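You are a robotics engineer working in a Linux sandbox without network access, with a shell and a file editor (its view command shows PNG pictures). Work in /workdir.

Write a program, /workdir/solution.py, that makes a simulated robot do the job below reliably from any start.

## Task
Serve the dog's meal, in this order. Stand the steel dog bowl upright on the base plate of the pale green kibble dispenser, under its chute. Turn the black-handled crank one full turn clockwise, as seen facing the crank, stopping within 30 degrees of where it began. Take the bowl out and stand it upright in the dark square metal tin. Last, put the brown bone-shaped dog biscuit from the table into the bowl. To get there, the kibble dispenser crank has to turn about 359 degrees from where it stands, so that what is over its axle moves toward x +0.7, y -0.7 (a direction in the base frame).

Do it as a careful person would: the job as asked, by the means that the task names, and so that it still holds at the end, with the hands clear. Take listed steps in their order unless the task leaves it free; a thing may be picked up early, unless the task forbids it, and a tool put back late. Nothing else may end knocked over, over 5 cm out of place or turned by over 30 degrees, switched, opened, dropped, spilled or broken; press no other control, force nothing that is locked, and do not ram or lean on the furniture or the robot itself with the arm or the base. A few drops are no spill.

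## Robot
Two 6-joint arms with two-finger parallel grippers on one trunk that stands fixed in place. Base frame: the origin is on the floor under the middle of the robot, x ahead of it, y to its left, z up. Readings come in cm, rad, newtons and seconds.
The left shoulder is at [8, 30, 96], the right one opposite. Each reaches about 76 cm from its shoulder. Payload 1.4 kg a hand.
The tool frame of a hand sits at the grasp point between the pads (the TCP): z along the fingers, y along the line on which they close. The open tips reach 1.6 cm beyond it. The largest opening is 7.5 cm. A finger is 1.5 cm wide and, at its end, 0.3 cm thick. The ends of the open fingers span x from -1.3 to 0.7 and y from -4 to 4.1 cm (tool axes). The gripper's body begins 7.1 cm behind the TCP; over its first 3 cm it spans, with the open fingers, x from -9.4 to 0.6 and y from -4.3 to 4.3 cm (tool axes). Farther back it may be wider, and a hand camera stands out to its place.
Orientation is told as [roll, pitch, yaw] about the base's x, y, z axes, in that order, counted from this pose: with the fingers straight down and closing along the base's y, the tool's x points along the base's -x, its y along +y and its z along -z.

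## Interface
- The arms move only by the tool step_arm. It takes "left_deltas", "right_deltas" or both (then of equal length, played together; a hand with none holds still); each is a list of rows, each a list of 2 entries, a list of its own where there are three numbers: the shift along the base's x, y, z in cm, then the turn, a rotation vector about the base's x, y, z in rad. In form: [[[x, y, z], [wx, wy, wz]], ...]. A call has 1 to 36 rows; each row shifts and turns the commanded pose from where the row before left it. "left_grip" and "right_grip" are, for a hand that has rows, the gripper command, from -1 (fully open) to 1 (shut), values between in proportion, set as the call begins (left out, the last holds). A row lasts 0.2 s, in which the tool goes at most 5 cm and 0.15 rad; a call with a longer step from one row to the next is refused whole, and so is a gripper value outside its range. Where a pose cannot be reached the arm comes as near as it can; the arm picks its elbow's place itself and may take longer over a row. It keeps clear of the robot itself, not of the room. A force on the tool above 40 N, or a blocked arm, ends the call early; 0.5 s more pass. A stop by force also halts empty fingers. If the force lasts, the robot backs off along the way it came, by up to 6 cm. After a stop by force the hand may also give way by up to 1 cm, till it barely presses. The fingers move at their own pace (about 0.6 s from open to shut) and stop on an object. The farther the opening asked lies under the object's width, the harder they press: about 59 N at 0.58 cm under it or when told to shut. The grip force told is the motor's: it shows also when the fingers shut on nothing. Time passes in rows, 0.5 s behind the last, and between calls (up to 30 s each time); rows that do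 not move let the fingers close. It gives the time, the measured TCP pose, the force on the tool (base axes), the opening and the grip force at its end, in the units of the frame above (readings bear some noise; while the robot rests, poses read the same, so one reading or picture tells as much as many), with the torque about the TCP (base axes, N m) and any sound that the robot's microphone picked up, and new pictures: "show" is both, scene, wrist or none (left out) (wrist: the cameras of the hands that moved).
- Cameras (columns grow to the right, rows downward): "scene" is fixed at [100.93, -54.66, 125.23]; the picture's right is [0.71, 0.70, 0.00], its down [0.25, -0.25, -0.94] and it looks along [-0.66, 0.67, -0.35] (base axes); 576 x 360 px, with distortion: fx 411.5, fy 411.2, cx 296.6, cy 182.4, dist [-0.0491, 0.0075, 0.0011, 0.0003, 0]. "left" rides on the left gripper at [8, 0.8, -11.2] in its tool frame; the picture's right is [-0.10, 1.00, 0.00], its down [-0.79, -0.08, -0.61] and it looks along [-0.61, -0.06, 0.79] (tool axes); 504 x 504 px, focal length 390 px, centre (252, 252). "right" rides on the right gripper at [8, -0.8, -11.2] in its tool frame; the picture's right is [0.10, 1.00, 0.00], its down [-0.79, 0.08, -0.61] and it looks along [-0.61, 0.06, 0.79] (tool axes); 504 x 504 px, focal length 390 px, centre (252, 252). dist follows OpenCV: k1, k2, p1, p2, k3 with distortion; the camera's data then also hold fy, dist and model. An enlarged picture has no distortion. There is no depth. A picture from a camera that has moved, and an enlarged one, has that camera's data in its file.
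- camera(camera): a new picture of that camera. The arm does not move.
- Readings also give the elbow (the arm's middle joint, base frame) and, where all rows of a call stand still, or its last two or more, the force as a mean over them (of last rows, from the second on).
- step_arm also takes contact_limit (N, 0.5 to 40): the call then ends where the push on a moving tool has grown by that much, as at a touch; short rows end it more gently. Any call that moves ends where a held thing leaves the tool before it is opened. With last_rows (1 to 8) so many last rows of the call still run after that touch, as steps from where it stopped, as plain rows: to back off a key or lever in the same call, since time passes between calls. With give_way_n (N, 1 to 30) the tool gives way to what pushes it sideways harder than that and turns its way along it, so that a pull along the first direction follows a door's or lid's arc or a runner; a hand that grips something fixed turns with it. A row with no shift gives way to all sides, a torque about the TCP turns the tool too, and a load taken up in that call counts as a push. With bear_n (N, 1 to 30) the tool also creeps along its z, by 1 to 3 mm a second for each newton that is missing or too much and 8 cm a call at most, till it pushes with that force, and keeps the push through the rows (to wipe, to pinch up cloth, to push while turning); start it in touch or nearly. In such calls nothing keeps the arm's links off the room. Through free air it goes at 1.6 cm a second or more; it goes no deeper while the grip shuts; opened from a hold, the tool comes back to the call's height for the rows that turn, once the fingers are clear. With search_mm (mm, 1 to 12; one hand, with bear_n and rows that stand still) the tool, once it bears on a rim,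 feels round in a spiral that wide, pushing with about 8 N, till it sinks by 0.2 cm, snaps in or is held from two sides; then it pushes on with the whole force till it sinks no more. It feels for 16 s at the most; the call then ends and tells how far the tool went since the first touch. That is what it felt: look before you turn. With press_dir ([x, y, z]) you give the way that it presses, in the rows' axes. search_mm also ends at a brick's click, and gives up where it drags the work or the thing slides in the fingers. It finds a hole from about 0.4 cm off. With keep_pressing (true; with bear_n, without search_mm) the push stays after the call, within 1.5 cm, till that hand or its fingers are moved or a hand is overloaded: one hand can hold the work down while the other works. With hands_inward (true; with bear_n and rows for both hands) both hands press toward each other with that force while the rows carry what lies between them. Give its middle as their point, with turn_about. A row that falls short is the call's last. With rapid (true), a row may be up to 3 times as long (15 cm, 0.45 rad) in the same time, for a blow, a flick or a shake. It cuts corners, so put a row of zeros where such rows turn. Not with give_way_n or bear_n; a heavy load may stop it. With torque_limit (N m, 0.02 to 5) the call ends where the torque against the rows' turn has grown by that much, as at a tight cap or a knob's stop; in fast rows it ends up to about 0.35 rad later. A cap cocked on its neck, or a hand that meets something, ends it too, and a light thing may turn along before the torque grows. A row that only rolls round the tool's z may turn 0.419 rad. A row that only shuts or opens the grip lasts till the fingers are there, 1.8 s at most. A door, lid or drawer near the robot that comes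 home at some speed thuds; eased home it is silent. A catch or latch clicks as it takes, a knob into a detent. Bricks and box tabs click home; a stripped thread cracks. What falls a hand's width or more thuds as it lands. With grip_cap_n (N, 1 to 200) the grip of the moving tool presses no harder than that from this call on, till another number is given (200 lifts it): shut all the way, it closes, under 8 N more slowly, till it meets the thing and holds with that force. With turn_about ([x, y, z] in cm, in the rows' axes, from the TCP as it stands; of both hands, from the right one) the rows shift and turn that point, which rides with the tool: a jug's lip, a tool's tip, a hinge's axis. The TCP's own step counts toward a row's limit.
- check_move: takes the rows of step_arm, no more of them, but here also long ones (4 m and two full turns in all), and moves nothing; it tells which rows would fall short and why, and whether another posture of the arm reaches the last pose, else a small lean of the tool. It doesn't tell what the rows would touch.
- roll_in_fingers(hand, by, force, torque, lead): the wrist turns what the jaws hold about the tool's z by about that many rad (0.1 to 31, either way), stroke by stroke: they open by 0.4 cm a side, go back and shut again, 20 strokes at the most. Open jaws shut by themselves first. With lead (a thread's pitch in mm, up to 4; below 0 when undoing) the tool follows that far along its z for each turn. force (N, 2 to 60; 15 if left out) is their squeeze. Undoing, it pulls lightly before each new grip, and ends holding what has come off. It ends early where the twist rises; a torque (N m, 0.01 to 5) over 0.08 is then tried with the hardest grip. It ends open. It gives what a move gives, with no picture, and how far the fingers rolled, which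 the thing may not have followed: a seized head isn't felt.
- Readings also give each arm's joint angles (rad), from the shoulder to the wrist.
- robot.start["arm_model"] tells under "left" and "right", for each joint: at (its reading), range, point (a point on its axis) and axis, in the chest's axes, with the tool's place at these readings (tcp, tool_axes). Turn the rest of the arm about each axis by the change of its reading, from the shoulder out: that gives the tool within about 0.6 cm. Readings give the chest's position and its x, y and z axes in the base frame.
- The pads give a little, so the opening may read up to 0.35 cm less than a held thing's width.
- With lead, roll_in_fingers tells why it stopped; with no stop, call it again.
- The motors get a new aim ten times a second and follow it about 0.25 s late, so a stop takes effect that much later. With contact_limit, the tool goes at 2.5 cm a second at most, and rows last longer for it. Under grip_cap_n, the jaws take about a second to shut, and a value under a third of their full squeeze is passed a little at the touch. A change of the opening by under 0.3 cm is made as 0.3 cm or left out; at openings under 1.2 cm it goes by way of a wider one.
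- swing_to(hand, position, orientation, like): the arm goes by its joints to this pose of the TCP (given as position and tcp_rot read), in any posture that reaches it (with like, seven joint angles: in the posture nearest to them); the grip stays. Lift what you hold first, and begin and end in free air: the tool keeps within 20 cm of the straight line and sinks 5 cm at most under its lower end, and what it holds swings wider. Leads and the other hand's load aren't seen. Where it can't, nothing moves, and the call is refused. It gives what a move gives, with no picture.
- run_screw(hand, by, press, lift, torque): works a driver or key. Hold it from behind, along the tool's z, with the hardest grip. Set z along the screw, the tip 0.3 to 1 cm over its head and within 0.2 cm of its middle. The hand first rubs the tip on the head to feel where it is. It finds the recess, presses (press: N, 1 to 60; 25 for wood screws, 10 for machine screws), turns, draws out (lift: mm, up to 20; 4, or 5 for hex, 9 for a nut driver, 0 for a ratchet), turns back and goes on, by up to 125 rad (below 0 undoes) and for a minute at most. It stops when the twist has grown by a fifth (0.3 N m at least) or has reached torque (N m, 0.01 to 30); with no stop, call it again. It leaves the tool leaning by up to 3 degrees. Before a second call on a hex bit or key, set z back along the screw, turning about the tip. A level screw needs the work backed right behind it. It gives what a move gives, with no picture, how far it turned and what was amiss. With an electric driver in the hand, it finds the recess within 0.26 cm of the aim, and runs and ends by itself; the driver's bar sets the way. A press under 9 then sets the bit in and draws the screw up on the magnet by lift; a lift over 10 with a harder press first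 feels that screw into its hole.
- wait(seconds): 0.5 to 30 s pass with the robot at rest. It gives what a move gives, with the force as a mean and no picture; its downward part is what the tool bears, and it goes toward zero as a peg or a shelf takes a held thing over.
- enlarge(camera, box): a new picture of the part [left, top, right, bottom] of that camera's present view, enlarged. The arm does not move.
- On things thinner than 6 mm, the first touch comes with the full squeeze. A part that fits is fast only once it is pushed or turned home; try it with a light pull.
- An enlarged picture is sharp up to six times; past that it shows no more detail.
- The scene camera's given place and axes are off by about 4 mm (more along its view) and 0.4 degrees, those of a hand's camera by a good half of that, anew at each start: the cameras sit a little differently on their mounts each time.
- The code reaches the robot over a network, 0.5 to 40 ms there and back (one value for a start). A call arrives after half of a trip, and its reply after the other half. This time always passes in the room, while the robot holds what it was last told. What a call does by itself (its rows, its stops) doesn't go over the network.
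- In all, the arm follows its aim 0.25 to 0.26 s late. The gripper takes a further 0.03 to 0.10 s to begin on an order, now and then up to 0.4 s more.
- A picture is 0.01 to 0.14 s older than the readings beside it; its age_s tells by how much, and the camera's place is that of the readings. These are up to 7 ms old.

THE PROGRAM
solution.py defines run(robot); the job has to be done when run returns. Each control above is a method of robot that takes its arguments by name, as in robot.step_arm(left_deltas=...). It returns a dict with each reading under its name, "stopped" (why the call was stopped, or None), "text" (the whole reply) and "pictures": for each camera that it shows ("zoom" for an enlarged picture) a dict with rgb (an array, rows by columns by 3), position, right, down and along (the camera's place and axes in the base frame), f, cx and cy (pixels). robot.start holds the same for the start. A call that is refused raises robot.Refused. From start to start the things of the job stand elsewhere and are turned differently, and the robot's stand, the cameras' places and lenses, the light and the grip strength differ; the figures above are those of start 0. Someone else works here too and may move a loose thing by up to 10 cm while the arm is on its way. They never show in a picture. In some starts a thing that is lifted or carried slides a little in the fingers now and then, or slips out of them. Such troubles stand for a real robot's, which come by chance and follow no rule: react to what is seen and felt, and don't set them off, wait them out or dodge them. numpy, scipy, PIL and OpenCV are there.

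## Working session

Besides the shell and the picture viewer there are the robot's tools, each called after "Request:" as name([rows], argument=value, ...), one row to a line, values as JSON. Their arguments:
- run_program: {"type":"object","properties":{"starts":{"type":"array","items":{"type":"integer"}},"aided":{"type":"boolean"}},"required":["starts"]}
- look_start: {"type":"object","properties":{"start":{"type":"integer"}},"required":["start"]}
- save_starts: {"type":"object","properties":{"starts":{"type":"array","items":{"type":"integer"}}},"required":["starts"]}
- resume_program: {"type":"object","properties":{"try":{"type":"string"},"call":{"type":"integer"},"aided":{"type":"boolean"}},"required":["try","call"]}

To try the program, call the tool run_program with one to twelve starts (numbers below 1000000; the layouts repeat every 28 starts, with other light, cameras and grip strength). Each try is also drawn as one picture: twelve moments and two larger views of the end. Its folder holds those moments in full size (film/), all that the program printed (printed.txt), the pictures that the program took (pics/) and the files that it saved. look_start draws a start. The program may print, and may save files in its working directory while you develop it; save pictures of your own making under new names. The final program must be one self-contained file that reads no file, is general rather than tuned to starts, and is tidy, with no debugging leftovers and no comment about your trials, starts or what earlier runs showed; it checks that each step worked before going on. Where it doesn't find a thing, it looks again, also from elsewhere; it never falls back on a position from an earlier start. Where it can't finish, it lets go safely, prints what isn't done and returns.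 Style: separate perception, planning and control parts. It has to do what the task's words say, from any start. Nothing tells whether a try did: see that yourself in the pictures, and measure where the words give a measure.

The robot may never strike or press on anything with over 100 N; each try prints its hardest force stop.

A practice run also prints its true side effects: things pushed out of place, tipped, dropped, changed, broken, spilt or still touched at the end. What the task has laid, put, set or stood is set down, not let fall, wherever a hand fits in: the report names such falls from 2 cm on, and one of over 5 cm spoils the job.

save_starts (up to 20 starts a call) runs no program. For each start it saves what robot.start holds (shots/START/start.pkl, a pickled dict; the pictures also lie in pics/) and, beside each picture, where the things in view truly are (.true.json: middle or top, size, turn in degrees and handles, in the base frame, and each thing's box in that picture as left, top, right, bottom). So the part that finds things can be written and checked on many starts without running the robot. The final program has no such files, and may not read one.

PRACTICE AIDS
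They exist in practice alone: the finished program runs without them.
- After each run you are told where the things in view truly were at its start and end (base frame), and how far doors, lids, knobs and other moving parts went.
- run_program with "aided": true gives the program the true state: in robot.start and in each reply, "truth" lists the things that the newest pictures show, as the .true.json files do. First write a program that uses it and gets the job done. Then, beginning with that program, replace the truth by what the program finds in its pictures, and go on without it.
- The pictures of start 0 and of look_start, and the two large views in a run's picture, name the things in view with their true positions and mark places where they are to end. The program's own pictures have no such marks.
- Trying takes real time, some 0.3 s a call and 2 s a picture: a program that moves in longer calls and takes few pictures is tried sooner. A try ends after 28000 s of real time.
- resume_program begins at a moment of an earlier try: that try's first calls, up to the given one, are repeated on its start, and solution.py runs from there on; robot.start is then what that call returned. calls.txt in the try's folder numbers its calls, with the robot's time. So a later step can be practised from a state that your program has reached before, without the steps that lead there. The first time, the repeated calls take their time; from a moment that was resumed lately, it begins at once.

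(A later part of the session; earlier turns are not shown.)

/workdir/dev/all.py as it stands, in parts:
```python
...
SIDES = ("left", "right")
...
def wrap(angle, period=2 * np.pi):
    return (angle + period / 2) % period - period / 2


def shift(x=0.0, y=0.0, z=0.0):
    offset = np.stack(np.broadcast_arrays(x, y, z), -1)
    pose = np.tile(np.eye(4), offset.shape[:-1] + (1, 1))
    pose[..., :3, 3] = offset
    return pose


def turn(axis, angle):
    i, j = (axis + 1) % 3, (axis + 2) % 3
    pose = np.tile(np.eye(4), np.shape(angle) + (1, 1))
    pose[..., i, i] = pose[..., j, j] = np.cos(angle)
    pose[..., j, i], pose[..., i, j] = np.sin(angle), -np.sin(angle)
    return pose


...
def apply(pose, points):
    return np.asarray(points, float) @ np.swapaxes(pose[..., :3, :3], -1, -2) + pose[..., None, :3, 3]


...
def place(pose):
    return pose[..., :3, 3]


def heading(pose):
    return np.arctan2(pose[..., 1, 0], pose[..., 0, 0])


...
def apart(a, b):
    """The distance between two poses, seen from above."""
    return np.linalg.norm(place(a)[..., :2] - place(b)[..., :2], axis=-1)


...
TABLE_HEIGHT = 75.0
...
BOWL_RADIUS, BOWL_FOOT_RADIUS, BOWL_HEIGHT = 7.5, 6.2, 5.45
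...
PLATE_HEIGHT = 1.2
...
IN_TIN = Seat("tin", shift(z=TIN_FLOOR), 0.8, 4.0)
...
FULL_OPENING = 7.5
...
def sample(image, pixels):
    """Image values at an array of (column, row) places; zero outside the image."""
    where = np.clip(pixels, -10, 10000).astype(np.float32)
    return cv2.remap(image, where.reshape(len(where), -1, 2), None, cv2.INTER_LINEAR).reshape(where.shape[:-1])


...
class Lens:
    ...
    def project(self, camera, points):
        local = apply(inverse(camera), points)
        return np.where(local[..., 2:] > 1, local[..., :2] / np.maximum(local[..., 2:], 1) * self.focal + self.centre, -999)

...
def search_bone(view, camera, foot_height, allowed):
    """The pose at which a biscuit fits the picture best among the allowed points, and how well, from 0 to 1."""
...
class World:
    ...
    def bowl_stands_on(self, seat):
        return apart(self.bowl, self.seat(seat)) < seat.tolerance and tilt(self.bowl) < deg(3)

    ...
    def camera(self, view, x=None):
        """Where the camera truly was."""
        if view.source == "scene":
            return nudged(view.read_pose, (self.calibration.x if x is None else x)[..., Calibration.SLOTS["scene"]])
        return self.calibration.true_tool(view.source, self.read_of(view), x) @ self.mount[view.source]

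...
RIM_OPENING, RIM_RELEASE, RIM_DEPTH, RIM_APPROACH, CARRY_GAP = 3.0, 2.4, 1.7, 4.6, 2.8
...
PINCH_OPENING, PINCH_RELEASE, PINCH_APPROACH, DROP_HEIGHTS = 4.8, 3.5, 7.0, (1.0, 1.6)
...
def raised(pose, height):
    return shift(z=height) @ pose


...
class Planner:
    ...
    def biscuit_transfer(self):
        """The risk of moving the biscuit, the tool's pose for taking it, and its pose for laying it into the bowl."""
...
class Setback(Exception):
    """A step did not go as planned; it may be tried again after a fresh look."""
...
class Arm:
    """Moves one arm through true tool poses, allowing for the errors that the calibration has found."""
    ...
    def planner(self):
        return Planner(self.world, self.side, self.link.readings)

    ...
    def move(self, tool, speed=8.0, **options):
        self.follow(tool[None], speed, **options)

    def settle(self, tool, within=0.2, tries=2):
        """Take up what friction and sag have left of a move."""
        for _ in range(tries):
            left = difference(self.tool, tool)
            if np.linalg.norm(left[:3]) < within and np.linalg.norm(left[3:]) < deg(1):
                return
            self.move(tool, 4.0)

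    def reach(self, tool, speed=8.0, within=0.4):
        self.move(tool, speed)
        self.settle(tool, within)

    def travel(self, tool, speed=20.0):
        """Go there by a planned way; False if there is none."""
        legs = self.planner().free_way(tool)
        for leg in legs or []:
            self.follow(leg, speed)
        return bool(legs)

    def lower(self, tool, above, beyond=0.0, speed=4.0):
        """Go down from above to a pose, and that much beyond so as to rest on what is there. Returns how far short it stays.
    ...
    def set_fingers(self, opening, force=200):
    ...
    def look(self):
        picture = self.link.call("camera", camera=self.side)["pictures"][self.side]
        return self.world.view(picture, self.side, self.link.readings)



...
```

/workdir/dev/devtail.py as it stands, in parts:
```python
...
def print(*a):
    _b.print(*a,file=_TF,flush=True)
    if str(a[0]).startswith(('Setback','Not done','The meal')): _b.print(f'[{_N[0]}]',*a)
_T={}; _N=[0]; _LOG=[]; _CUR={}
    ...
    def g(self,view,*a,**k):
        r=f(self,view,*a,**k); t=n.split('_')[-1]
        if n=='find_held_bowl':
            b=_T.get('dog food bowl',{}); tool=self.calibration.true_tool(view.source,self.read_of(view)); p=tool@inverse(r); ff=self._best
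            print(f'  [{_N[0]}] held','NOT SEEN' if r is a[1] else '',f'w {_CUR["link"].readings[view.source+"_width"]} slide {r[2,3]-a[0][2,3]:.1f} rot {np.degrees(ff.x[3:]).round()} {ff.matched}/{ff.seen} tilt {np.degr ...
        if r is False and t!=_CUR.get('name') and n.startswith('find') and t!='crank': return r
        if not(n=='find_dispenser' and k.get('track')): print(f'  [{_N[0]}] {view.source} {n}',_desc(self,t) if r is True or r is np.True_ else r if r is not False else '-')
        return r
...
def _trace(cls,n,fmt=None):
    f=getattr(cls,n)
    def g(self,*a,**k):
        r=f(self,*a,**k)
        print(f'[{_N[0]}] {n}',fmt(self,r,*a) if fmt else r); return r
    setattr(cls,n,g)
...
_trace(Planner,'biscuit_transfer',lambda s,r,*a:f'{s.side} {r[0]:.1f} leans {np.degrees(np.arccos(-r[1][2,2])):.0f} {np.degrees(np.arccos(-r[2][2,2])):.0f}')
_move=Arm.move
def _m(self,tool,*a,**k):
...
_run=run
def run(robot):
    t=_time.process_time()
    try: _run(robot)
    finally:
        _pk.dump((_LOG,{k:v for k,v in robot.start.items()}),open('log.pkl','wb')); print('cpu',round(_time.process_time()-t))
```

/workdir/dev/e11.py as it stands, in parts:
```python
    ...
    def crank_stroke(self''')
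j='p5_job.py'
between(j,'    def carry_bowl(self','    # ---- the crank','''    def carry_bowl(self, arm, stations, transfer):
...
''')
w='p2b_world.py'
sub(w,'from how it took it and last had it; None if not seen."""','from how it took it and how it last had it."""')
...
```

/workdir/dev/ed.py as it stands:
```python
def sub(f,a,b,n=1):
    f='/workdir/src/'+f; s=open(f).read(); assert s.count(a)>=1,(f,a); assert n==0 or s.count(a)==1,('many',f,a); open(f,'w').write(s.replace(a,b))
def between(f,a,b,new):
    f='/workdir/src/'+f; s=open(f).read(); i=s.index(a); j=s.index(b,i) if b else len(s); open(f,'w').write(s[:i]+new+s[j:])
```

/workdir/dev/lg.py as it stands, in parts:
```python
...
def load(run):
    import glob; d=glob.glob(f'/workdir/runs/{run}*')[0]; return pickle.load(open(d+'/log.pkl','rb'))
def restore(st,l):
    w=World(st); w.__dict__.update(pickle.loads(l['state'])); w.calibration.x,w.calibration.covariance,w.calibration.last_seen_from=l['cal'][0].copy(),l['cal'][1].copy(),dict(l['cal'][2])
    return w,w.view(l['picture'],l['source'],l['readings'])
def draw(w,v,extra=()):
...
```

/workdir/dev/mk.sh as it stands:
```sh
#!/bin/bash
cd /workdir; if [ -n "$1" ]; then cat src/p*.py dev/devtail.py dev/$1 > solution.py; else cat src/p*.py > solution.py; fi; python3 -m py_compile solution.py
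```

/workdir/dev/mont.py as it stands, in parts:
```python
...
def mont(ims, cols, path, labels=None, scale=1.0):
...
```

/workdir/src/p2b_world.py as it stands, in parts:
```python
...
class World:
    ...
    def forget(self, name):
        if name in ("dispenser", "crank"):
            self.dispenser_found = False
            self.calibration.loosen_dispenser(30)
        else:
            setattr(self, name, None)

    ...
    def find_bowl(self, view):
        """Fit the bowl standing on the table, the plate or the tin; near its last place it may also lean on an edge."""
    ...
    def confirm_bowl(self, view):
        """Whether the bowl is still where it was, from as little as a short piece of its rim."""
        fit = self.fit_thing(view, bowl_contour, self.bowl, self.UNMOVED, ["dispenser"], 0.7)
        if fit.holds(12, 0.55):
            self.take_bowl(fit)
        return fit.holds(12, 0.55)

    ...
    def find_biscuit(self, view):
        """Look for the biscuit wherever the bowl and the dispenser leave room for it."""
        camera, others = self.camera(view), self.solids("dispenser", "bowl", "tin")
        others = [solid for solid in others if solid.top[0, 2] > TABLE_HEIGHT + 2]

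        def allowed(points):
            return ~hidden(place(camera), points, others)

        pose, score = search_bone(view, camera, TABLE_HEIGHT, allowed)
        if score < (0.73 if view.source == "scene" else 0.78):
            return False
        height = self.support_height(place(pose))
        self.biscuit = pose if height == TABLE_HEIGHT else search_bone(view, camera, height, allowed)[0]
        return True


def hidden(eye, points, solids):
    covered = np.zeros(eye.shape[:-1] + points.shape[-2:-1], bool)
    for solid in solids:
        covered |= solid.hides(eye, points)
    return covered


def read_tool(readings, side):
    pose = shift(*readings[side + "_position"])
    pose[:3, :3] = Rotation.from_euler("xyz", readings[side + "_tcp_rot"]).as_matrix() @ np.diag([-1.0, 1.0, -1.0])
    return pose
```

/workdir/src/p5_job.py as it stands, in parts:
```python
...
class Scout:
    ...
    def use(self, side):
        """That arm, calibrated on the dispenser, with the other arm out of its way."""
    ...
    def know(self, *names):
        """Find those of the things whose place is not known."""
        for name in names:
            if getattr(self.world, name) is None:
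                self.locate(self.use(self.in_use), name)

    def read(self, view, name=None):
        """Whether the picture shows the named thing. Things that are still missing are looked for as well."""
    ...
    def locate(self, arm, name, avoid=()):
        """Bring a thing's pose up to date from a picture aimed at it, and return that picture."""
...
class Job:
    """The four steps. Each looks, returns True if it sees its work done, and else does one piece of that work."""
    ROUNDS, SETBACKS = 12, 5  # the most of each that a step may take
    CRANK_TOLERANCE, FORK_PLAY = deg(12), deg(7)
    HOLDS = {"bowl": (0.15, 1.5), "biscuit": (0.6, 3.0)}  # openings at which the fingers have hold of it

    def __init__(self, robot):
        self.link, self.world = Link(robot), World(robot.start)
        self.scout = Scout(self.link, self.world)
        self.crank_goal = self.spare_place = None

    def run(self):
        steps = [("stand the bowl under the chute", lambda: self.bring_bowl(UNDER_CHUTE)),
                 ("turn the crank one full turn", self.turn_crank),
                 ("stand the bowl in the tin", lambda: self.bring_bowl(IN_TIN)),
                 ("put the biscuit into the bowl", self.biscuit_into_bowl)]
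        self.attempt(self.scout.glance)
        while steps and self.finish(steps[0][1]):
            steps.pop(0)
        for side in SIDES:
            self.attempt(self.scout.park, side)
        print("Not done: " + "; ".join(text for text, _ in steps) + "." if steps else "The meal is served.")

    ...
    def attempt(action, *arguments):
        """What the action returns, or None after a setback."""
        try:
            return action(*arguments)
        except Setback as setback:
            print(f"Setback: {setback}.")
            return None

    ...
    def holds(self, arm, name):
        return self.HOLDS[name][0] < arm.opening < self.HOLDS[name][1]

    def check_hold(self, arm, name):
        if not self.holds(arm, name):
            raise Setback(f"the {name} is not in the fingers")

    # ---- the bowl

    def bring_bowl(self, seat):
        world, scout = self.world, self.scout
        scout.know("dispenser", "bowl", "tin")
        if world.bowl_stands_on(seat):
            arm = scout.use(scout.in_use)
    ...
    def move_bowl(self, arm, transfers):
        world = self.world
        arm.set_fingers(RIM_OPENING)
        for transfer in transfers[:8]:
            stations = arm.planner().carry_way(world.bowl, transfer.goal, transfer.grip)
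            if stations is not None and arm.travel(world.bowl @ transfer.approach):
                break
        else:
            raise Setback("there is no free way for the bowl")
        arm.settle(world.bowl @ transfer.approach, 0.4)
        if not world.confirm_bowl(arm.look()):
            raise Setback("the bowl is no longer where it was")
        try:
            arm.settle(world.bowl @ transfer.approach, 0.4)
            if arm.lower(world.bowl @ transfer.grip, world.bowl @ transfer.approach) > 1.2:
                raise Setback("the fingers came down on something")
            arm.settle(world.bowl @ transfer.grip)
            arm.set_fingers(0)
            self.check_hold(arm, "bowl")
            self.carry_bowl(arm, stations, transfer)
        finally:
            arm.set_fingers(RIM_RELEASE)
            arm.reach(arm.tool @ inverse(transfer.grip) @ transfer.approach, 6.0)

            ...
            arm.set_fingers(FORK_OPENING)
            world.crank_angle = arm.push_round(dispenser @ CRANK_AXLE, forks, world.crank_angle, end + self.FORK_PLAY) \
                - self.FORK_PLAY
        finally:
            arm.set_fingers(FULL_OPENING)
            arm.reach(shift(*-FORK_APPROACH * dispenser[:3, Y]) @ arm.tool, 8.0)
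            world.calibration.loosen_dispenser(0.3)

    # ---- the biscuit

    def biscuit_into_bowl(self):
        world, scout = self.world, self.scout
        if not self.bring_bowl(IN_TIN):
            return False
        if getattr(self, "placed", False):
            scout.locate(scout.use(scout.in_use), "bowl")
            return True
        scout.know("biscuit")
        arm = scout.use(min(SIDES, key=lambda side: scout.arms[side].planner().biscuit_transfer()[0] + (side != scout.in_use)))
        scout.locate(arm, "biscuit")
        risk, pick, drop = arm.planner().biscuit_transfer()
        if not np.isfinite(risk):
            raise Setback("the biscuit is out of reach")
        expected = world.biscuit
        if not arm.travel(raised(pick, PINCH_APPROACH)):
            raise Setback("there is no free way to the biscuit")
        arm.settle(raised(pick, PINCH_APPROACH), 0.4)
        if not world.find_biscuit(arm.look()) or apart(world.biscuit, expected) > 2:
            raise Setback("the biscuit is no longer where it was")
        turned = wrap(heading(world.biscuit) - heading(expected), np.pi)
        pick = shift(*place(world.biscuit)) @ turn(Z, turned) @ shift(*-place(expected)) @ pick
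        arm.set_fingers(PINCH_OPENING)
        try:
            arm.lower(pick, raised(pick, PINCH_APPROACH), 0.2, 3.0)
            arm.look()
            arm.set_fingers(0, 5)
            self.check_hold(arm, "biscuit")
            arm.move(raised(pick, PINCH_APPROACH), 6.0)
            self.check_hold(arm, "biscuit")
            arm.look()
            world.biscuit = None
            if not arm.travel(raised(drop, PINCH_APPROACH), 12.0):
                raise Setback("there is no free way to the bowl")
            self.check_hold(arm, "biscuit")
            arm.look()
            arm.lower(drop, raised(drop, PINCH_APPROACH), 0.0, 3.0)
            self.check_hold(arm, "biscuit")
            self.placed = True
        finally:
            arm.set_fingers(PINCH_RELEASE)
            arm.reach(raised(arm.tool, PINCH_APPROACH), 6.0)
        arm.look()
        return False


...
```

View /workdir/dev/a.png

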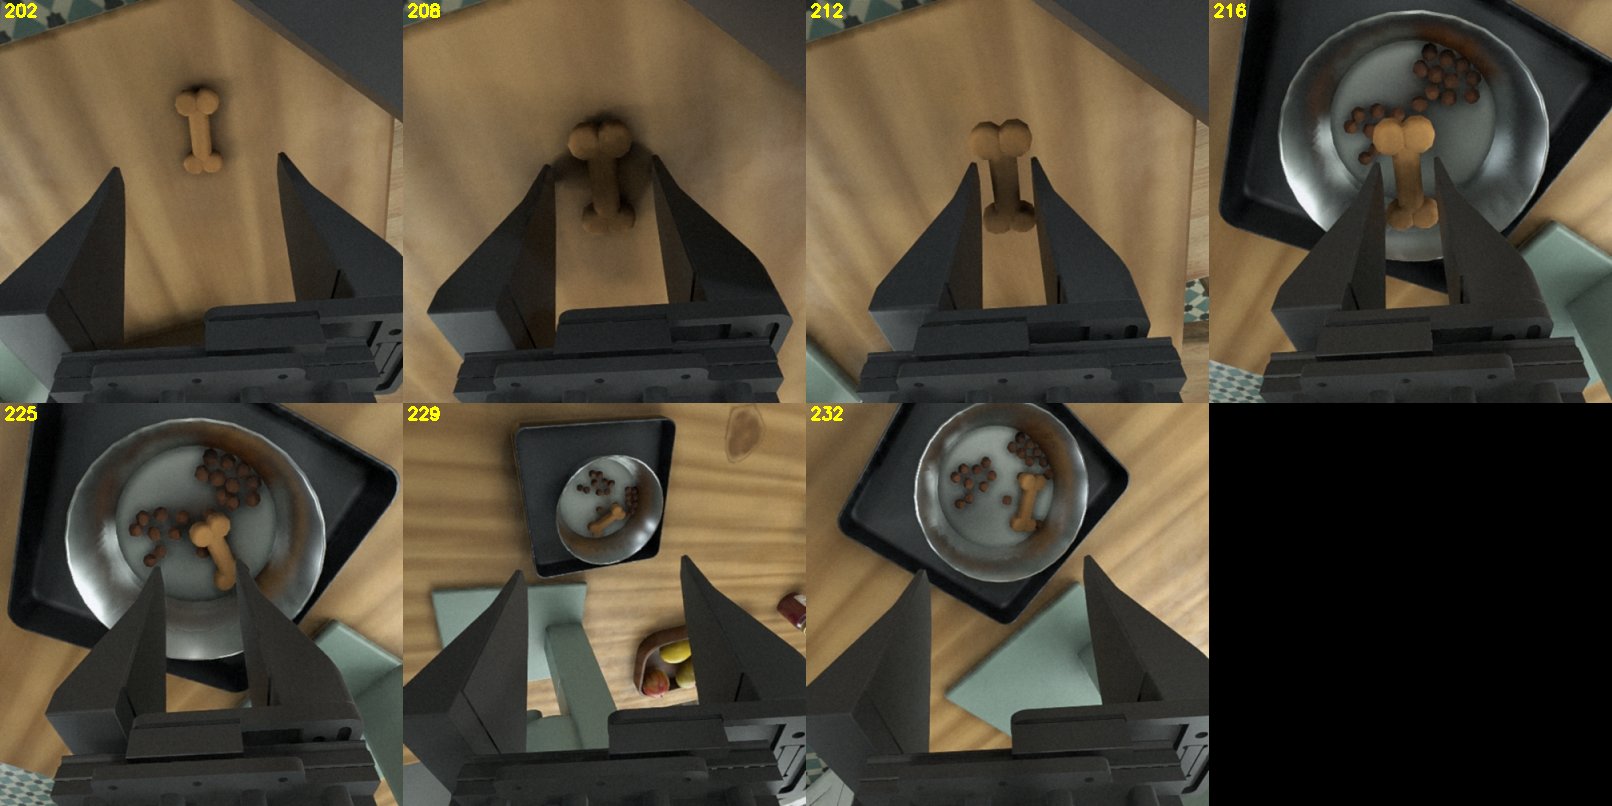

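```bash
cd /workdir/dev && cat > t16.py <<'E'
from lg import *
import glob
out=[];names=[]
for run in sys.argv[1:]:
  L,st=load(run)
  for l in L:
    if l['source']=='scene': continue
    w,v=restore(st,l)
    if w.bowl is None or w.tin is None or not w.bowl_stands_on(IN_TIN) or l['readings'][l['source']+'_width']<7: continue
    c=w.camera(v)
    sp=np.arange(-8,8.01,0.15); g=np.stack([*np.meshgrid(sp,sp),np.full((len(sp),len(sp)),0.9)],-1)
    px=v.project(c,apply(w.bowl,g))
    if sample(v.free,px).mean()<0.8: continue
    rgb=np.stack([sample(v.rgb[...,k].astype(np.float32),px) for k in range(3)],-1)
    r,b=sample(v.redness,px),sample(v.brightness,px)
    im=np.hstack([rgb,np.repeat(np.clip(r*400,0,255)[...,None],3,2),np.repeat(np.clip((rgb[...,0]-rgb[...,2])*2,0,255)[...,None],3,2)]).astype(np.uint8)
    out.append(cv2.resize(im,None,fx=1.6,fy=1.6)); names.append(f"{run} {l['n']}")
mont(out,3,'/workdir/dev/a.png',names,1.0)
E
python3 t16.py 018 015_start0 015_start13 015_start16 015_start4
```

```text
(no output)
```

View /workdir/dev/a.png

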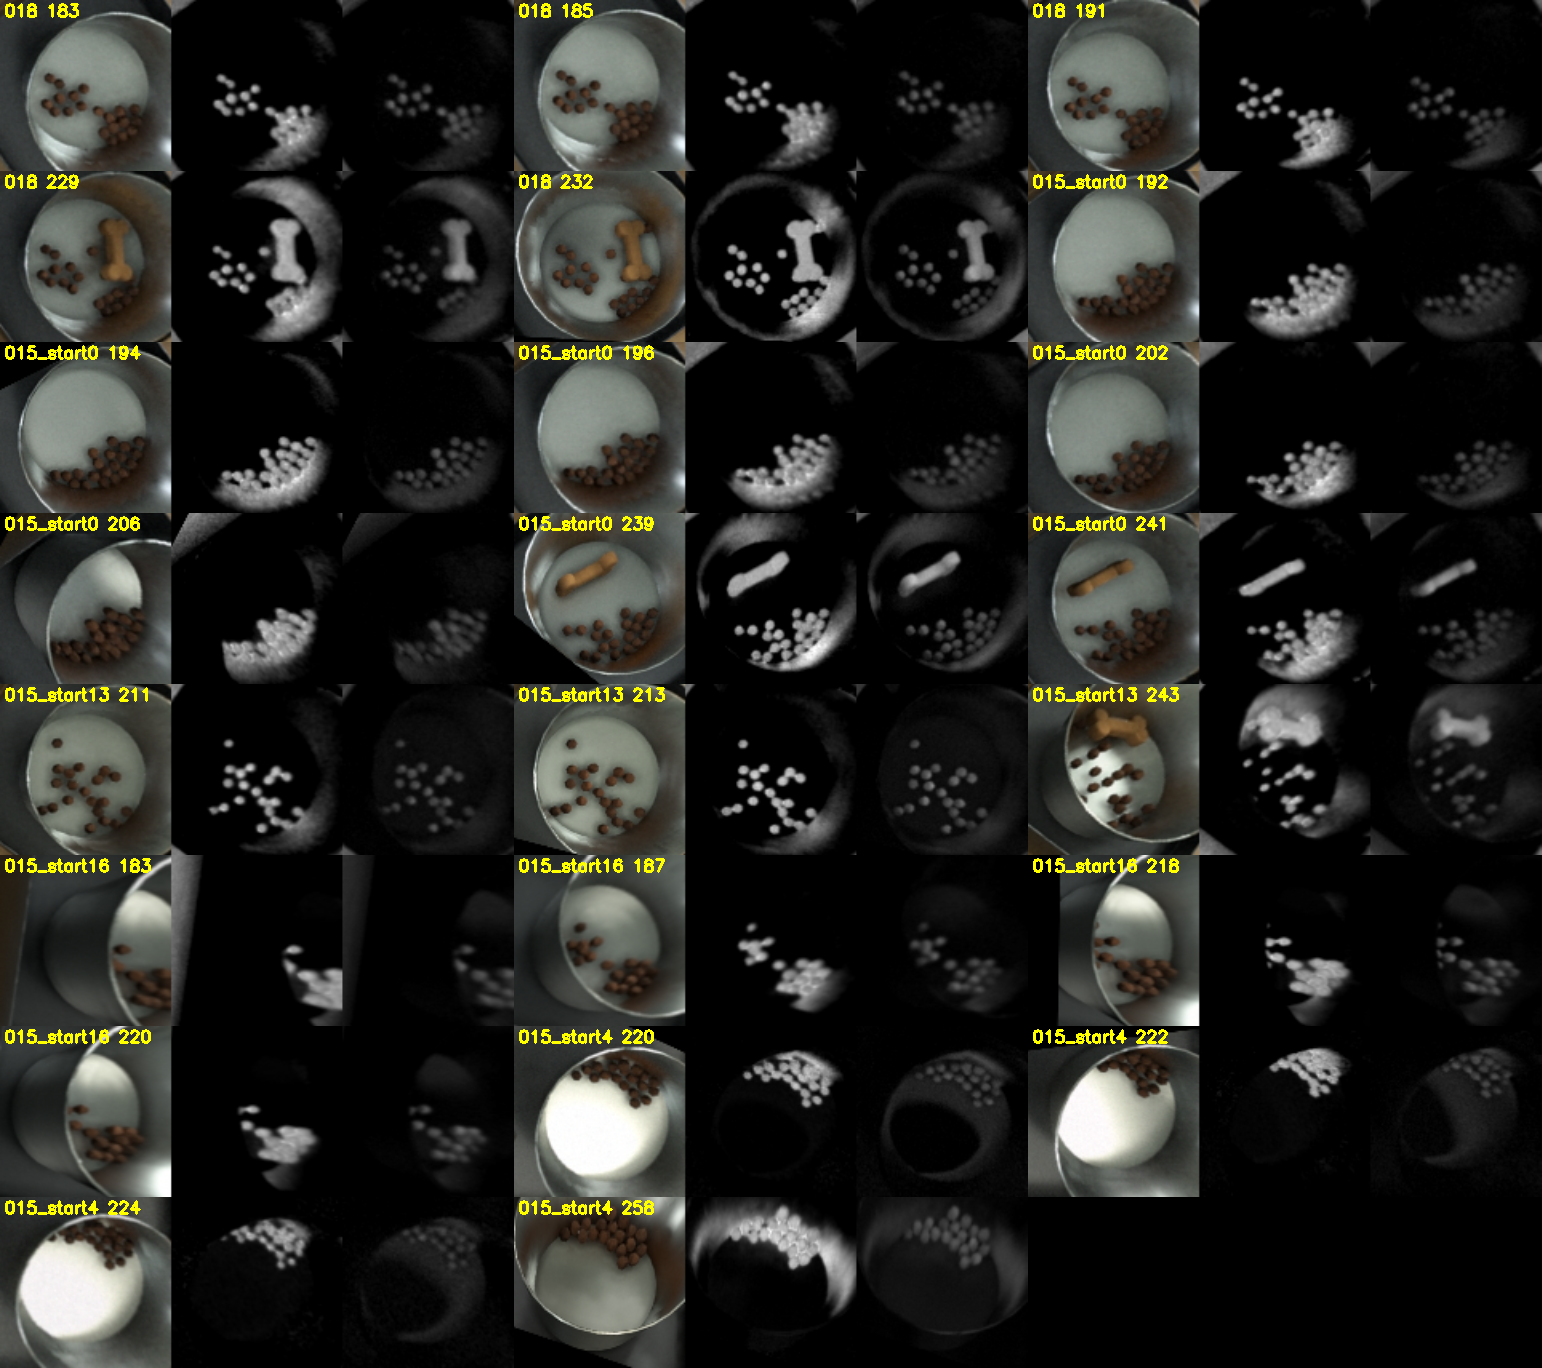

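```bash
cd /workdir/dev && cat > t17.py <<'E'
from lg import *
for run in sys.argv[1:]:
  L,st=load(run)
  for l in L:
    if l['source']=='scene': continue
    w,v=restore(st,l)
    if w.bowl is None or w.tin is None or not w.bowl_stands_on(IN_TIN) or l['readings'][l['source']+'_width']<3: continue
    c=w.camera(v)
    sp=np.arange(-8,8.01,0.1); g=np.stack([*np.meshgrid(sp,sp),np.full((len(sp),len(sp)),BOWL_HEIGHT)],-1)
    px=v.project(c,apply(w.bowl,g))
    ins=(np.hypot(g[...,0],g[...,1])<7.0)
    fr=sample(v.free,px)>0.99
    if fr[ins].mean()<0.6: continue
    rgb=np.stack([sample(v.rgb[...,k].astype(np.float32),px) for k in range(3)],-1)
    r=sample(v.redness,px); red=(r>0.25)&ins&fr
    if red.sum()<50: continue
    tan=(rgb[...,0]-rgb[...,2])*red
    k=cv2.getStructuringElement(cv2.MORPH_ELLIPSE,(5,5))
    op=cv2.morphologyEx(tan,cv2.MORPH_OPEN,k)
    top=np.sort(op.ravel())[-150]
    m=op>=top
    t=l['truth'].get('dog biscuit',{}).get('centre')
    print(run,l['n'],'in' if t and np.hypot(*(np.array(t[:2])-place(w.bowl)[:2]))<7 else '--','top',round(top),'median',round(np.median(tan[red])),'ratio %.2f'%(top/np.median(tan[red])),'rgb',rgb[m].mean(0).round(),'hue %.2f'%np.median((rgb[m][:,1]-rgb[m][:,2])/(rgb[m][:,0]-rgb[m][:,2]+1e-3)),'medhue %.2f'%np.median((rgb[red][:,1]-rgb[red][:,2])/(rgb[red][:,0]-rgb[red][:,2]+1e-3)),'area',red.sum()//100)
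E
python3 t17.py 018 015_start0 015_start13 015_start16 015_start4
```

```text
018 183 -- top 33 median 24 ratio 1.33 rgb [82. 58. 42.] hue 0.40 medhue 0.40 area 13
018 185 -- top 30 median 24 ratio 1.24 rgb [78. 55. 40.] hue 0.40 medhue 0.40 area 12
018 191 -- top 28 median 24 ratio 1.15 rgb [69. 48. 33.] hue 0.40 medhue 0.41 area 14
018 225 in top 79 median 33 ratio 2.43 rgb [152. 114.  67.] hue 0.55 medhue 0.47 area 18
018 229 in top 65 median 28 ratio 2.35 rgb [127.  94.  55.] hue 0.54 medhue 0.52 area 36
018 232 in top 65 median 36 ratio 1.80 rgb [128.  96.  57.] hue 0.54 medhue 0.52 area 28
015_start0 190 -- top 19 median 20 ratio 0.96 rgb [49. 34. 23.] hue 0.40 medhue 0.40 area 6
015_start0 192 -- top 27 median 22 ratio 1.22 rgb [72. 51. 37.] hue 0.39 medhue 0.40 area 20
015_start0 194 -- top 27 median 22 ratio 1.22 rgb [70. 48. 34.] hue 0.40 medhue 0.41 area 21
015_start0 196 -- top 27 median 22 ratio 1.24 rgb [69. 49. 35.] hue 0.40 medhue 0.41 area 21
015_start0 202 -- top 27 median 21 ratio 1.24 rgb [57. 39. 26.] hue 0.42 medhue 0.40 area 16
015_start0 206 -- top 29 median 21 ratio 1.34 rgb [70. 49. 35.] hue 0.39 medhue 0.40 area 16
015_start0 239 in top 76 median 30 ratio 2.56 rgb [147. 109.  65.] hue 0.54 medhue 0.46 area 25
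015_start0 241 in top 62 median 23 ratio 2.73 rgb [123.  91.  54.] hue 0.54 medhue 0.43 area 24
015_start13 209 -- top 24 median 24 ratio 0.98 rgb [65. 46. 32.] hue 0.42 medhue 0.43 area 5
015_start13 211 -- top 31 median 26 ratio 1.19 rgb [70. 48. 33.] hue 0.42 medhue 0.44 area 9
015_start13 213 -- top 37 median 30 ratio 1.21 rgb [85. 58. 38.] hue 0.42 medhue 0.43 area 10
015_start13 241 in top 53 median 28 ratio 1.88 rgb [106.  79.  45.] hue 0.56 medhue 0.55 area 17
015_start13 243 in top 71 median 30 ratio 2.36 rgb [134.  99.  57.] hue 0.55 medhue 0.54 area 23
015_start16 181 -- top 30 median 28 ratio 1.08 rgb [79. 55. 39.] hue 0.41 medhue 0.41 area 8
015_start16 183 -- top 30 median 24 ratio 1.24 rgb [74. 52. 37.] hue 0.41 medhue 0.41 area 10
015_start16 185 -- top 30 median 26 ratio 1.17 rgb [78. 54. 38.] hue 0.40 medhue 0.41 area 9
015_start16 187 -- top 31 median 23 ratio 1.36 rgb [78. 55. 39.] hue 0.40 medhue 0.41 area 11
015_start16 218 -- top 30 median 26 ratio 1.13 rgb [79. 55. 39.] hue 0.39 medhue 0.40 area 8
015_start16 220 -- top 31 median 26 ratio 1.19 rgb [79. 56. 41.] hue 0.40 medhue 0.41 area 8
015_start4 220 -- top 27 median 26 ratio 1.06 rgb [61. 42. 28.] hue 0.42 medhue 0.42 area 11
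015_start4 222 -- top 24 median 22 ratio 1.08 rgb [60. 41. 28.] hue 0.40 medhue 0.41 area 7
015_start4 224 -- top 21 median 21 ratio 0.98 rgb [54. 38. 27.] hue 0.40 medhue 0.42 area 7
015_start4 258 -- top 34 median 26 ratio 1.31 rgb [70. 46. 31.] hue 0.40 medhue 0.42 area 27
```

```bash
cd /workdir/dev && cp -r ../src src_ctx3 && python3 - <<'E'
from ed import *
sub('p2b_world.py','''        self.biscuit = pose if height == TABLE_HEIGHT else search_bone(view, camera, height, allowed)[0]
        return True
''','''        self.biscuit = pose if height == TABLE_HEIGHT else search_bone(view, camera, height, allowed)[0]
        return True

    def shows_biscuit_in_bowl(self, view):
        """Whether a patch inside the rim is much lighter and yellower than the kibble, however the biscuit lies."""
        span = np.arange(-BOWL_RADIUS, BOWL_RADIUS, 0.1)
        x, y = np.meshgrid(span, span)
        pixels = view.project(self.camera(view), apply(self.bowl, np.stack([x, y, np.full_like(x, BOWL_HEIGHT)], -1)))
        red, green, blue = (sample(channel, pixels) for channel in cv2.split(view.rgb.astype(np.float32)))
        food = (np.hypot(x, y) < BOWL_RADIUS - 0.5) & (sample(view.free, pixels) > 0.99) & (sample(view.redness, pixels) > 0.25)
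        if food.sum() < 150:
            return False
        tan = cv2.morphologyEx((red - blue) * food, cv2.MORPH_OPEN, np.ones((4, 4), np.uint8))
        light = (tan > min(1.5 * np.median((red - blue)[food]), 50)) & (green - blue > 0.46 * (red - blue))
        return light.sum() > 120
''')
between('p5_job.py','    # ---- the biscuit','def run(robot)','''    # ---- the biscuit

    def bring_biscuit(self):
        world, scout = self.world, self.scout
        if self.biscuit_taken:
            if self.biscuit_seen_in_bowl or world.shows_biscuit_in_bowl(scout.locate(scout.use(scout.in_use), "bowl")):
                return self.bring_bowl(IN_TIN)
        scout.know("biscuit")
        arm = scout.use(min(SIDES, key=lambda side: scout.arms[side].planner().biscuit_transfer()[0] + (side != scout.in_use)))
        scout.locate(arm, "biscuit")
        risk, pick, drop = arm.planner().biscuit_transfer()
        if not np.isfinite(risk):
            world.forget("biscuit")
            raise Setback("the biscuit is out of reach")
        pick = self.aim_at_biscuit(arm, pick)
        try:
            arm.lower(pick, raised(pick, PINCH_APPROACH), 0.2, 3.0)
            arm.set_fingers(0, self.BISCUIT_GRIP)
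            self.check_hold(arm, "biscuit")
            self.biscuit_taken, world.biscuit = True, None
            arm.move(raised(pick, PINCH_APPROACH), 6.0)
            self.lay_biscuit(arm, self.aim_at_bowl(arm, drop))
        except Setback:
            if self.holds(arm, "biscuit") and arm.travel(raised(pick, PINCH_APPROACH), 12.0):
                self.lay_biscuit(arm, pick)
            raise
        finally:
            self.let_go(arm, "biscuit", max(place(pick)[Z], place(drop)[Z]), PINCH_RELEASE)
            arm.reach(raised(arm.tool, PINCH_APPROACH), 6.0)
        arm.set_fingers(FULL_OPENING)
        self.biscuit_seen_in_bowl = world.shows_biscuit_in_bowl(arm.look())
        return False

    def aim_at_biscuit(self, arm, pick):
        """Bring the hand over the biscuit, and return the pick as a last look from there corrects it."""
        world, expected = self.world, self.world.biscuit
        if not arm.travel(raised(pick, PINCH_APPROACH)):
            raise Setback("there is no free way to the biscuit")
        arm.settle(raised(pick, PINCH_APPROACH), 0.4)
        if not world.find_biscuit(arm.look()) or apart(world.biscuit, expected) > 2:
            raise Setback("the biscuit is no longer where it was")
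        arm.set_fingers(PINCH_OPENING)
        turned = wrap(heading(world.biscuit) - heading(expected), np.pi)
        return shift(*place(world.biscuit)) @ turn(Z, turned) @ shift(*-place(expected)) @ pick

    def aim_at_bowl(self, arm, drop):
        """Bring the held biscuit over the bowl, and return the drop as a last look from there corrects it."""
        world = self.world
        for _ in range(3):
            self.check_hold(arm, "biscuit")
            if not arm.travel(raised(drop, PINCH_APPROACH), 12.0):
                break
            expected, view = world.bowl, arm.look()
            if not (world.confirm_bowl(view) or world.find_bowl(view)):
                break
            drop = shift(*place(world.bowl) - place(expected)) @ drop
            if apart(world.bowl, expected) < 1.5:
                return drop
        raise Setback("the biscuit cannot be brought over the bowl")

    def lay_biscuit(self, arm, tool):
        self.check_hold(arm, "biscuit")
        if arm.lower(tool, raised(tool, PINCH_APPROACH), 0.5, 3.0) > 2.5:
            arm.move(raised(tool, PINCH_APPROACH), 6.0)
            raise Setback("the hand came down on something")


''')
sub('p5_job.py','("put the biscuit into the bowl", self.biscuit_into_bowl)','("put the biscuit into the bowl", self.bring_biscuit)')
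sub('p5_job.py','''        self.crank_goal = self.spare_place = None
''','''        self.crank_goal = self.spare_place = None
        self.biscuit_taken = self.biscuit_seen_in_bowl = False
''')
sub('p5_job.py','''    HOLDS = {''','''    BISCUIT_GRIP = 5.0  # newtons
    HOLDS = {''')
sub('p5_job.py','''            raise Setback(f"the {name} is not in the fingers")
''','''            raise Setback(f"the {name} is not in the fingers")

    def let_go(self, arm, name, height, opening):
        """Open the fingers; if they still hold the thing well above that height of the tool, bring it down first."""
        if self.holds(arm, name) and place(arm.tool)[Z] > height + 2.5:
            self.attempt(arm.reach, raised(arm.tool, height - place(arm.tool)[Z]), 4.0)
        arm.set_fingers(opening)
''')
sub('p5_job.py','''            arm.set_fingers(RIM_RELEASE)
            arm.reach(arm.tool''','''            self.let_go(arm, "bowl", place(transfer.grip)[Z] + TABLE_HEIGHT + PLATE_HEIGHT + 2, RIM_RELEASE)
            arm.reach(arm.tool''')
sub('p5_job.py','''        except Setback as setback:
            print''','''        except (Setback, ArithmeticError, LookupError, TypeError, ValueError, cv2.error) as setback:
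            print''')
E
python3 - <<'E'
p='/workdir/dev/devtail.py'; s=open(p).read()
s=s.replace("_move=Arm.move","""_trace(World,'shows_biscuit_in_bowl')
_att=Job.attempt
def _a(action,*a):
    def g(*a):
        try: return action(*a)
        except Setback: raise
        except Exception:
            import traceback; print('Setback EXC',traceback.format_exc()[-900:]); raise
    return _att(g,*a)
Job.attempt=staticmethod(_a)
_move=Arm.move""")
s=s.replace("    if str(a[0]).startswith(('Setback','Not done','The meal')): _b.print(f'[{_N[0]}]',*a)","    if str(a[0]).startswith(('Setback','Not done','The meal')): _b.print(f'[{_N[0]}]',*[str(x)[:400] for x in a])")
open(p,'w').write(s)
E
cd /workdir && dev/mk.sh none.py && cd dev && cat > t17.py <<'E'
from lg import *
for run in sys.argv[1:]:
  L,st=load(run); o=[]
  for l in L:
    if l['source']=='scene': continue
    w,v=restore(st,l)
    if w.bowl is None or w.tin is None or not w.bowl_stands_on(IN_TIN) or l['readings'][l['source']+'_width']<3: continue
    t=l['truth'].get('dog biscuit',{}).get('centre')
    o.append(f"{l['n']}:{'I' if t and np.hypot(*(np.array(t[:2])-place(w.bowl)[:2]))<7 else '-'}{int(w.shows_biscuit_in_bowl(v))}")
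  print(run,*o)
E
python3 t17.py 018 015_start0 015_start13 015_start16 015_start4; cat sol.py; grep -n "biscuit" ../runs/018_start0/calls.txt | head -3; sed -n 183,190p ../runs/018_start0/calls.txt | cut -c1-150
```

```text
018 183:-0 185:-0 188:-0 191:-0 193:-0 195:-0 197:-0 199:-0 202:-0 208:-0 225:I1 229:I1 232:I1
015_start0 190:-0 192:-0 194:-0 196:-0 199:-0 202:-0 204:-0 206:-0 208:-0 210:-0 212:-0 214:-0 221:-0 239:I1 241:I1
015_start13 209:-0 211:-0 213:-0 215:-0 217:-0 223:-0 241:I1 243:I1
015_start16 181:-0 183:-0 185:-0 187:-0 189:-0 191:-0 198:-0 218:-0 220:-0
015_start4 220:-0 222:-0 224:-0 229:-0 232:-0 238:-0 258:-0
import glob
exec(compile(''.join(open(f).read() for f in sorted(glob.glob('/workdir/src/p*.py'))),'/workdir/dev/all.py','exec'))
open('/workdir/dev/all.py','w').write(''.join(open(f).read() for f in sorted(glob.glob('/workdir/src/p*.py'))))
np.set_printoptions(precision=2,suppress=True,linewidth=200)
def tposes(T):
    a=np.array(T['kibble dispenser crank']['axis'],float); a/=np.linalg.norm(a); o=np.array(T['kibble dispenser stand_top']['top'])+3*a
    out={'dispenser':shift(o[0],o[1],75)@turn(Z,np.arctan2(a[1],a[0])-np.pi/2)}
    for k,n in(('bowl','dog food bowl'),('tin','brownie tray'),('biscuit','dog biscuit')):
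        if n in T: out[k]=shift(*T[n]['centre'][:2],T[n]['foot_top_z'][0])@turn(Z,deg(T[n]['yaw']))
    return out
def perr(w,TP,k):
    p=getattr(w,k)
    if p is None: return f'{k[:3]} --'
    per={'dispenser':2*np.pi,'tin':np.pi/2,'biscuit':np.pi,'bowl':1e-6}[k]; d=place(p)-place(TP[k]); e=np.hypot(*d[:2])
    return f"{k[:3]} {e:.1f}"+('' if k=='bowl' else f"/{np.degrees(wrap(heading(p)-heading(TP[k]),per)):.0f}")+('!!' if e>2.5 else '')
183 268.7 s camera
184 273.3 s step_arm
185 273.3 s camera
186 276.0 s camera
187 284.2 s step_arm
188 284.2 s camera
189 289.9 s step_arm
190 292.1 s step_arm
```

```bash
cd /workdir/dev && python3 - <<'E'
from ed import *
sub('p5_job.py','''        arm.set_fingers(FULL_OPENING)
        self.biscuit_seen''','''        self.biscuit_seen''')
E
cd /workdir && dev/mk.sh none.py
```

```text
(no output)
```

Request:
run_program(starts=[1], aided=true)

```text
start 1: the program ran to its end; ended at 459 s after 274 calls; force stops 0; side effects: none; picture: runs/019_start1/film.png
truly, at the start (base frame, cm): dog food bowl middle [44.8, 7.1, 77.8], turned 48.0 degrees; kibble dispenser stand top [68.6, -4.9, 76.2], turned -45.0 degrees; kibble dispenser crank middle [68.9, -9.3, 98.1], turned to 1.2 degrees (shut 0.0, open 360.0); brownie tray top [61.0, 22.6, 75.4], turned 46.0 degrees; dog biscuit middle [23.5, 11.3, 75.5], turned -149.0 degrees; brownie tray middle [61.0, 22.6, 77.0], turned 46.0 degrees
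truly, at the end (base frame, cm): dog food bowl middle [61.6, 22.2, 78.2], turned 29.0 degrees; kibble dispenser stand top [68.6, -4.9, 76.2], turned -45.0 degrees; kibble dispenser crank middle [68.9, -9.3, 97.3], turned to 375.0 degrees (shut 0.0, open 360.0); brownie tray top [61.0, 22.6, 75.4], turned 46.0 degrees; dog biscuit middle [63.3, 21.8, 76.9], turned -12.0 degrees; brownie tray middle [61.0, 22.6, 77.0], turned 46.0 degrees
truly, parts that move: kibble dispenser crank turns from 0 (shut) to 360 (open) degrees: 1.2 at the start, 1.2 to 375 on the way, 375 at the end
[89] Setback: the crank's handle is not where it was.
[274] The meal is served.
```

```bash
cd /workdir; cat runs/019_start1/trace.txt | cut -c1-130 | grep -v "find_dispenser"
```

```text
  [1] scene find_bowl [45.1  7.2 75. ] 0 err [0.3 0.1 0. ] -0
  [7] scene find_tin -
  [9] left find_tin -
  [11] left find_tin [61.3 23.3 75. ] 46 err [ 0.3  0.7 -0. ] 0
  [13] left find_tin [61.1 22.8 75. ] 46 err [ 0.1  0.2 -0. ] -0
[13] plan_bowl right risk 0.4 lean 42 brg 143 sw 0
  [24] right find_bowl [44.8  7.5 75. ] 0 err [0.  0.4 0. ] -0
[24] plan_bowl right risk 0.4 lean 47 brg 141 sw 0
  [30] right confirm_bowl [45.   7.4 75. ] 0 err [0.2 0.3 0. ] -0
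[35] lower right short -0.26 off [-0.12 -0.18 -0.26] F [-2.1, -1.0, 2.3]
[39] shut -> 0.65
     [40] lag [-0.93 -1.09 -2.86] w 0.65
  [41] held  w 0.65 slide -0.0 rot [ 0. -2.  0.] 35/44 tilt 2 true 4 [43.8, 6.7, 78.6] err [ 0.2 -0.   0.3]
  [44] held  w 0.65 slide -0.0 rot [-1. -1.  1.] 34/45 tilt 2 true 1 [48.9, 5.5, 82.3] err [0.6 0.  0.2]
  [48] held  w 0.65 slide -0.0 rot [-1. -1.  1.] 36/45 tilt 0 true 1 [53.6, 2.4, 81.1] err [ 0.6 -0.1  0.3]
  [50] held  w 0.65 slide 0.0 rot [-1. -1.  1.] 34/45 tilt 0 true 1 [58.4, 0.3, 81.4] err [ 0.6 -0.1  0.3]
  [52] held  w 0.65 slide -0.0 rot [-1. -1.  1.] 35/45 tilt 0 true 1 [63.3, -2.2, 81.4] err [ 0.6 -0.   0.4]
  [54] held  w 0.65 slide -0.0 rot [-1. -1.  1.] 36/45 tilt 0 true 1 [67.7, -4.8, 81.2] err [0.8 0.  0.5]
[57] lower right short 0.85 off [0.72 0.11 0.85] F [-8.2, -2.8, 2.4]
  [68] right find_bowl [69.5 -3.6 76.2] -0 err [ 0.6  0.9 -0. ] -0
[68] plan_bowl right risk 0.6 lean 51 brg 135 sw 0
  [72] right find_bowl [68.9 -3.8 76.2] -0 err [-0.   0.7 -0. ] 0
  [76] right find_bowl [69.  -3.9 76.2] -0 err [ 0.1  0.6 -0. ] -0
  [81] scene find_crank -158 true 1.2
  [84] right find_crank 5 true 1.2
  [84] right find_bowl [69.2 -4.1 76.2] -0 err [ 0.3  0.4 -0. ] -0
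[84] crank_stroke 180 flip 0 lean 8
  [89] right find_crank -154 true 1.2
Setback: the crank's handle is not where it was.
  [91] right find_crank 3 true 1.2
  [91] right find_bowl [69.1 -3.9 76.2] 0 err [ 0.2  0.6 -0. ] 0
[91] crank_stroke 180 flip 0 lean 8
  [94] right find_crank -3 true 1.2
[118] push_round -3 -> 190: 188
  [128] right find_crank 176 true 181.9
  [128] right find_bowl [69.4 -4.1 76.2] 0 err [ 0.5  0.4 -0. ] 0
[128] crank_stroke 189 flip 1 lean 8
  [131] right find_crank 184 true 181.9
[153] push_round 184 -> 372: 375
  [163] scene find_crank 202 true 375.0
  [166] right find_crank 378 true 375.0
[166] plan_bowl left risk 1.2 lean 56 brg 211 sw -20
  [169] left find_tin [61.1 22.6 75. ] 46 err [ 0.1 -0.  -0. ] -0
  [171] left find_bowl [69.2 -4.4 76.2] 1 err [ 0.3  0.1 -0. ] -0
[171] plan_bowl left risk 1.1 lean 56 brg 211 sw -20
  [178] left confirm_bowl [69.2 -4.3 76.2] 1 err [ 0.3  0.2 -0. ] 0
[184] lower left short 0.12 off [-0.24  0.01  0.12] F [-9.0, 5.2, 1.7]
[188] shut -> 0.7
     [189] lag [-0.17  0.2  -2.33] w 0.7
  [190] held  w 0.7 slide -0.0 rot [ 1.  2. -2.] 28/30 tilt 4 true 2 [68.3, -4.5, 79.2] err [ 0.5  0.3 -0.1]
     [191] lag [-0.98  0.57 -2.04] w 0.7
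  [194] held  w 0.7 slide 0.0 rot [ 1.  2. -2.] 26/30 tilt 1 true 3 [64.9, -3.2, 83.8] err [ 0.8  0.5 -0.1]
  [196] held  w 0.7 slide 0.1 rot [ 1.  3. -1.] 26/30 tilt 1 true 3 [61.6, -1.1, 85.4] err [ 0.8  0.3 -0.2]
  [198] held  w 0.7 slide -0.0 rot [ 1.  2. -2.] 27/30 tilt 2 true 3 [57.9, 0.7, 86.6] err [ 0.7  0.3 -0.3]
  [201] held  w 0.7 slide -0.0 rot [ 1.  2. -2.] 26/30 tilt 0 true 2 [54.6, 2.6, 88.0] err [ 0.6  0.3 -0.4]
  [203] held  w 0.7 slide -0.0 rot [ 1.  2. -2.] 28/30 tilt 1 true 1 [56.1, 5.1, 86.9] err [ 0.6  0.3 -0.4]
  [205] held  w 0.7 slide -0.0 rot [ 1.  2. -2.] 28/30 tilt 1 true 3 [58.8, 7.8, 87.2] err [ 0.6  0.4 -0.4]
  [208] held  w 0.7 slide 0.0 rot [ 1.  3. -2.] 26/30 tilt 1 true 1 [60.1, 10.3, 84.4] err [ 0.7  0.6 -0.4]
  [211] held  w 0.63 slide 0.1 rot [ 1.  0. -1.] 25/30 tilt 3 true 5 [61.4, 14.2, 84.4] err [ 0.6  0.6 -0.4]
  [215] held  w 0.63 slide 0.2 rot [ 1.  0. -1.] 25/30 tilt 1 true 4 [61.4, 18.2, 86.2] err [ 0.7  0.3 -0.5]
  [218] held  w 0.63 slide 0.1 rot [ 1.  1. -1.] 23/29 tilt 1 true 3 [61.5, 22.6, 84.8] err [ 0.6  0.9 -0.3]
[222] lower left short 0.05 off [ 0.44 -0.11  0.05] F [-2.4, 0.2, 2.4]
  [230] left find_tin [61.1 22.8 74.9] 46 err [ 0.1  0.2 -0.1] -0
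  [230] left find_bowl [61.6 22.2 75.4] -0 err [-0.  0.  0.] 0
  [231] scene find_biscuit -
  [233] left find_biscuit -
  [235] left find_biscuit -
  [237] left find_biscuit -
  [239] left find_biscuit -
  [241] left find_biscuit [23.4 11.7 75. ] 30 err [-0.1  0.4  0. ] -1
  [243] left find_biscuit [23.3 11.7 75. ] 30 err [-0.2  0.4  0. ] -1
[243] biscuit_transfer left 2.1 leans 20 25
[243] biscuit_transfer right inf leans 50 50
  [245] left find_biscuit [23.3 11.8 75. ] 30 err [-0.2  0.5  0. ] -1
[245] biscuit_transfer left 2.2 leans 20 25
  [248] left find_biscuit [23.7 11.7 75. ] 30 err [0.2 0.4 0. ] -1
[253] lower left short 0.94 off [-0.04  0.02  0.94] F [-0.1, 0.0, 1.7]
[255] shut -> 2.51
  [260] left confirm_bowl [61.7 22.4 75.4] -0 err [ 0.1  0.2 -0. ] 0
[264] lower left short 0.89 off [ 0.44 -0.04  0.89] F [-3.8, 0.6, 2.5]
[269] shows_biscuit_in_bowl True
  [273] left find_tin [61.1 22.3 75. ] 46 err [ 0.1 -0.3 -0. ] 0
  [273] left find_bowl [61.7 22.  75.4] -0 err [ 0.1 -0.2  0. ] -0
The meal is served.
cpu 135
```

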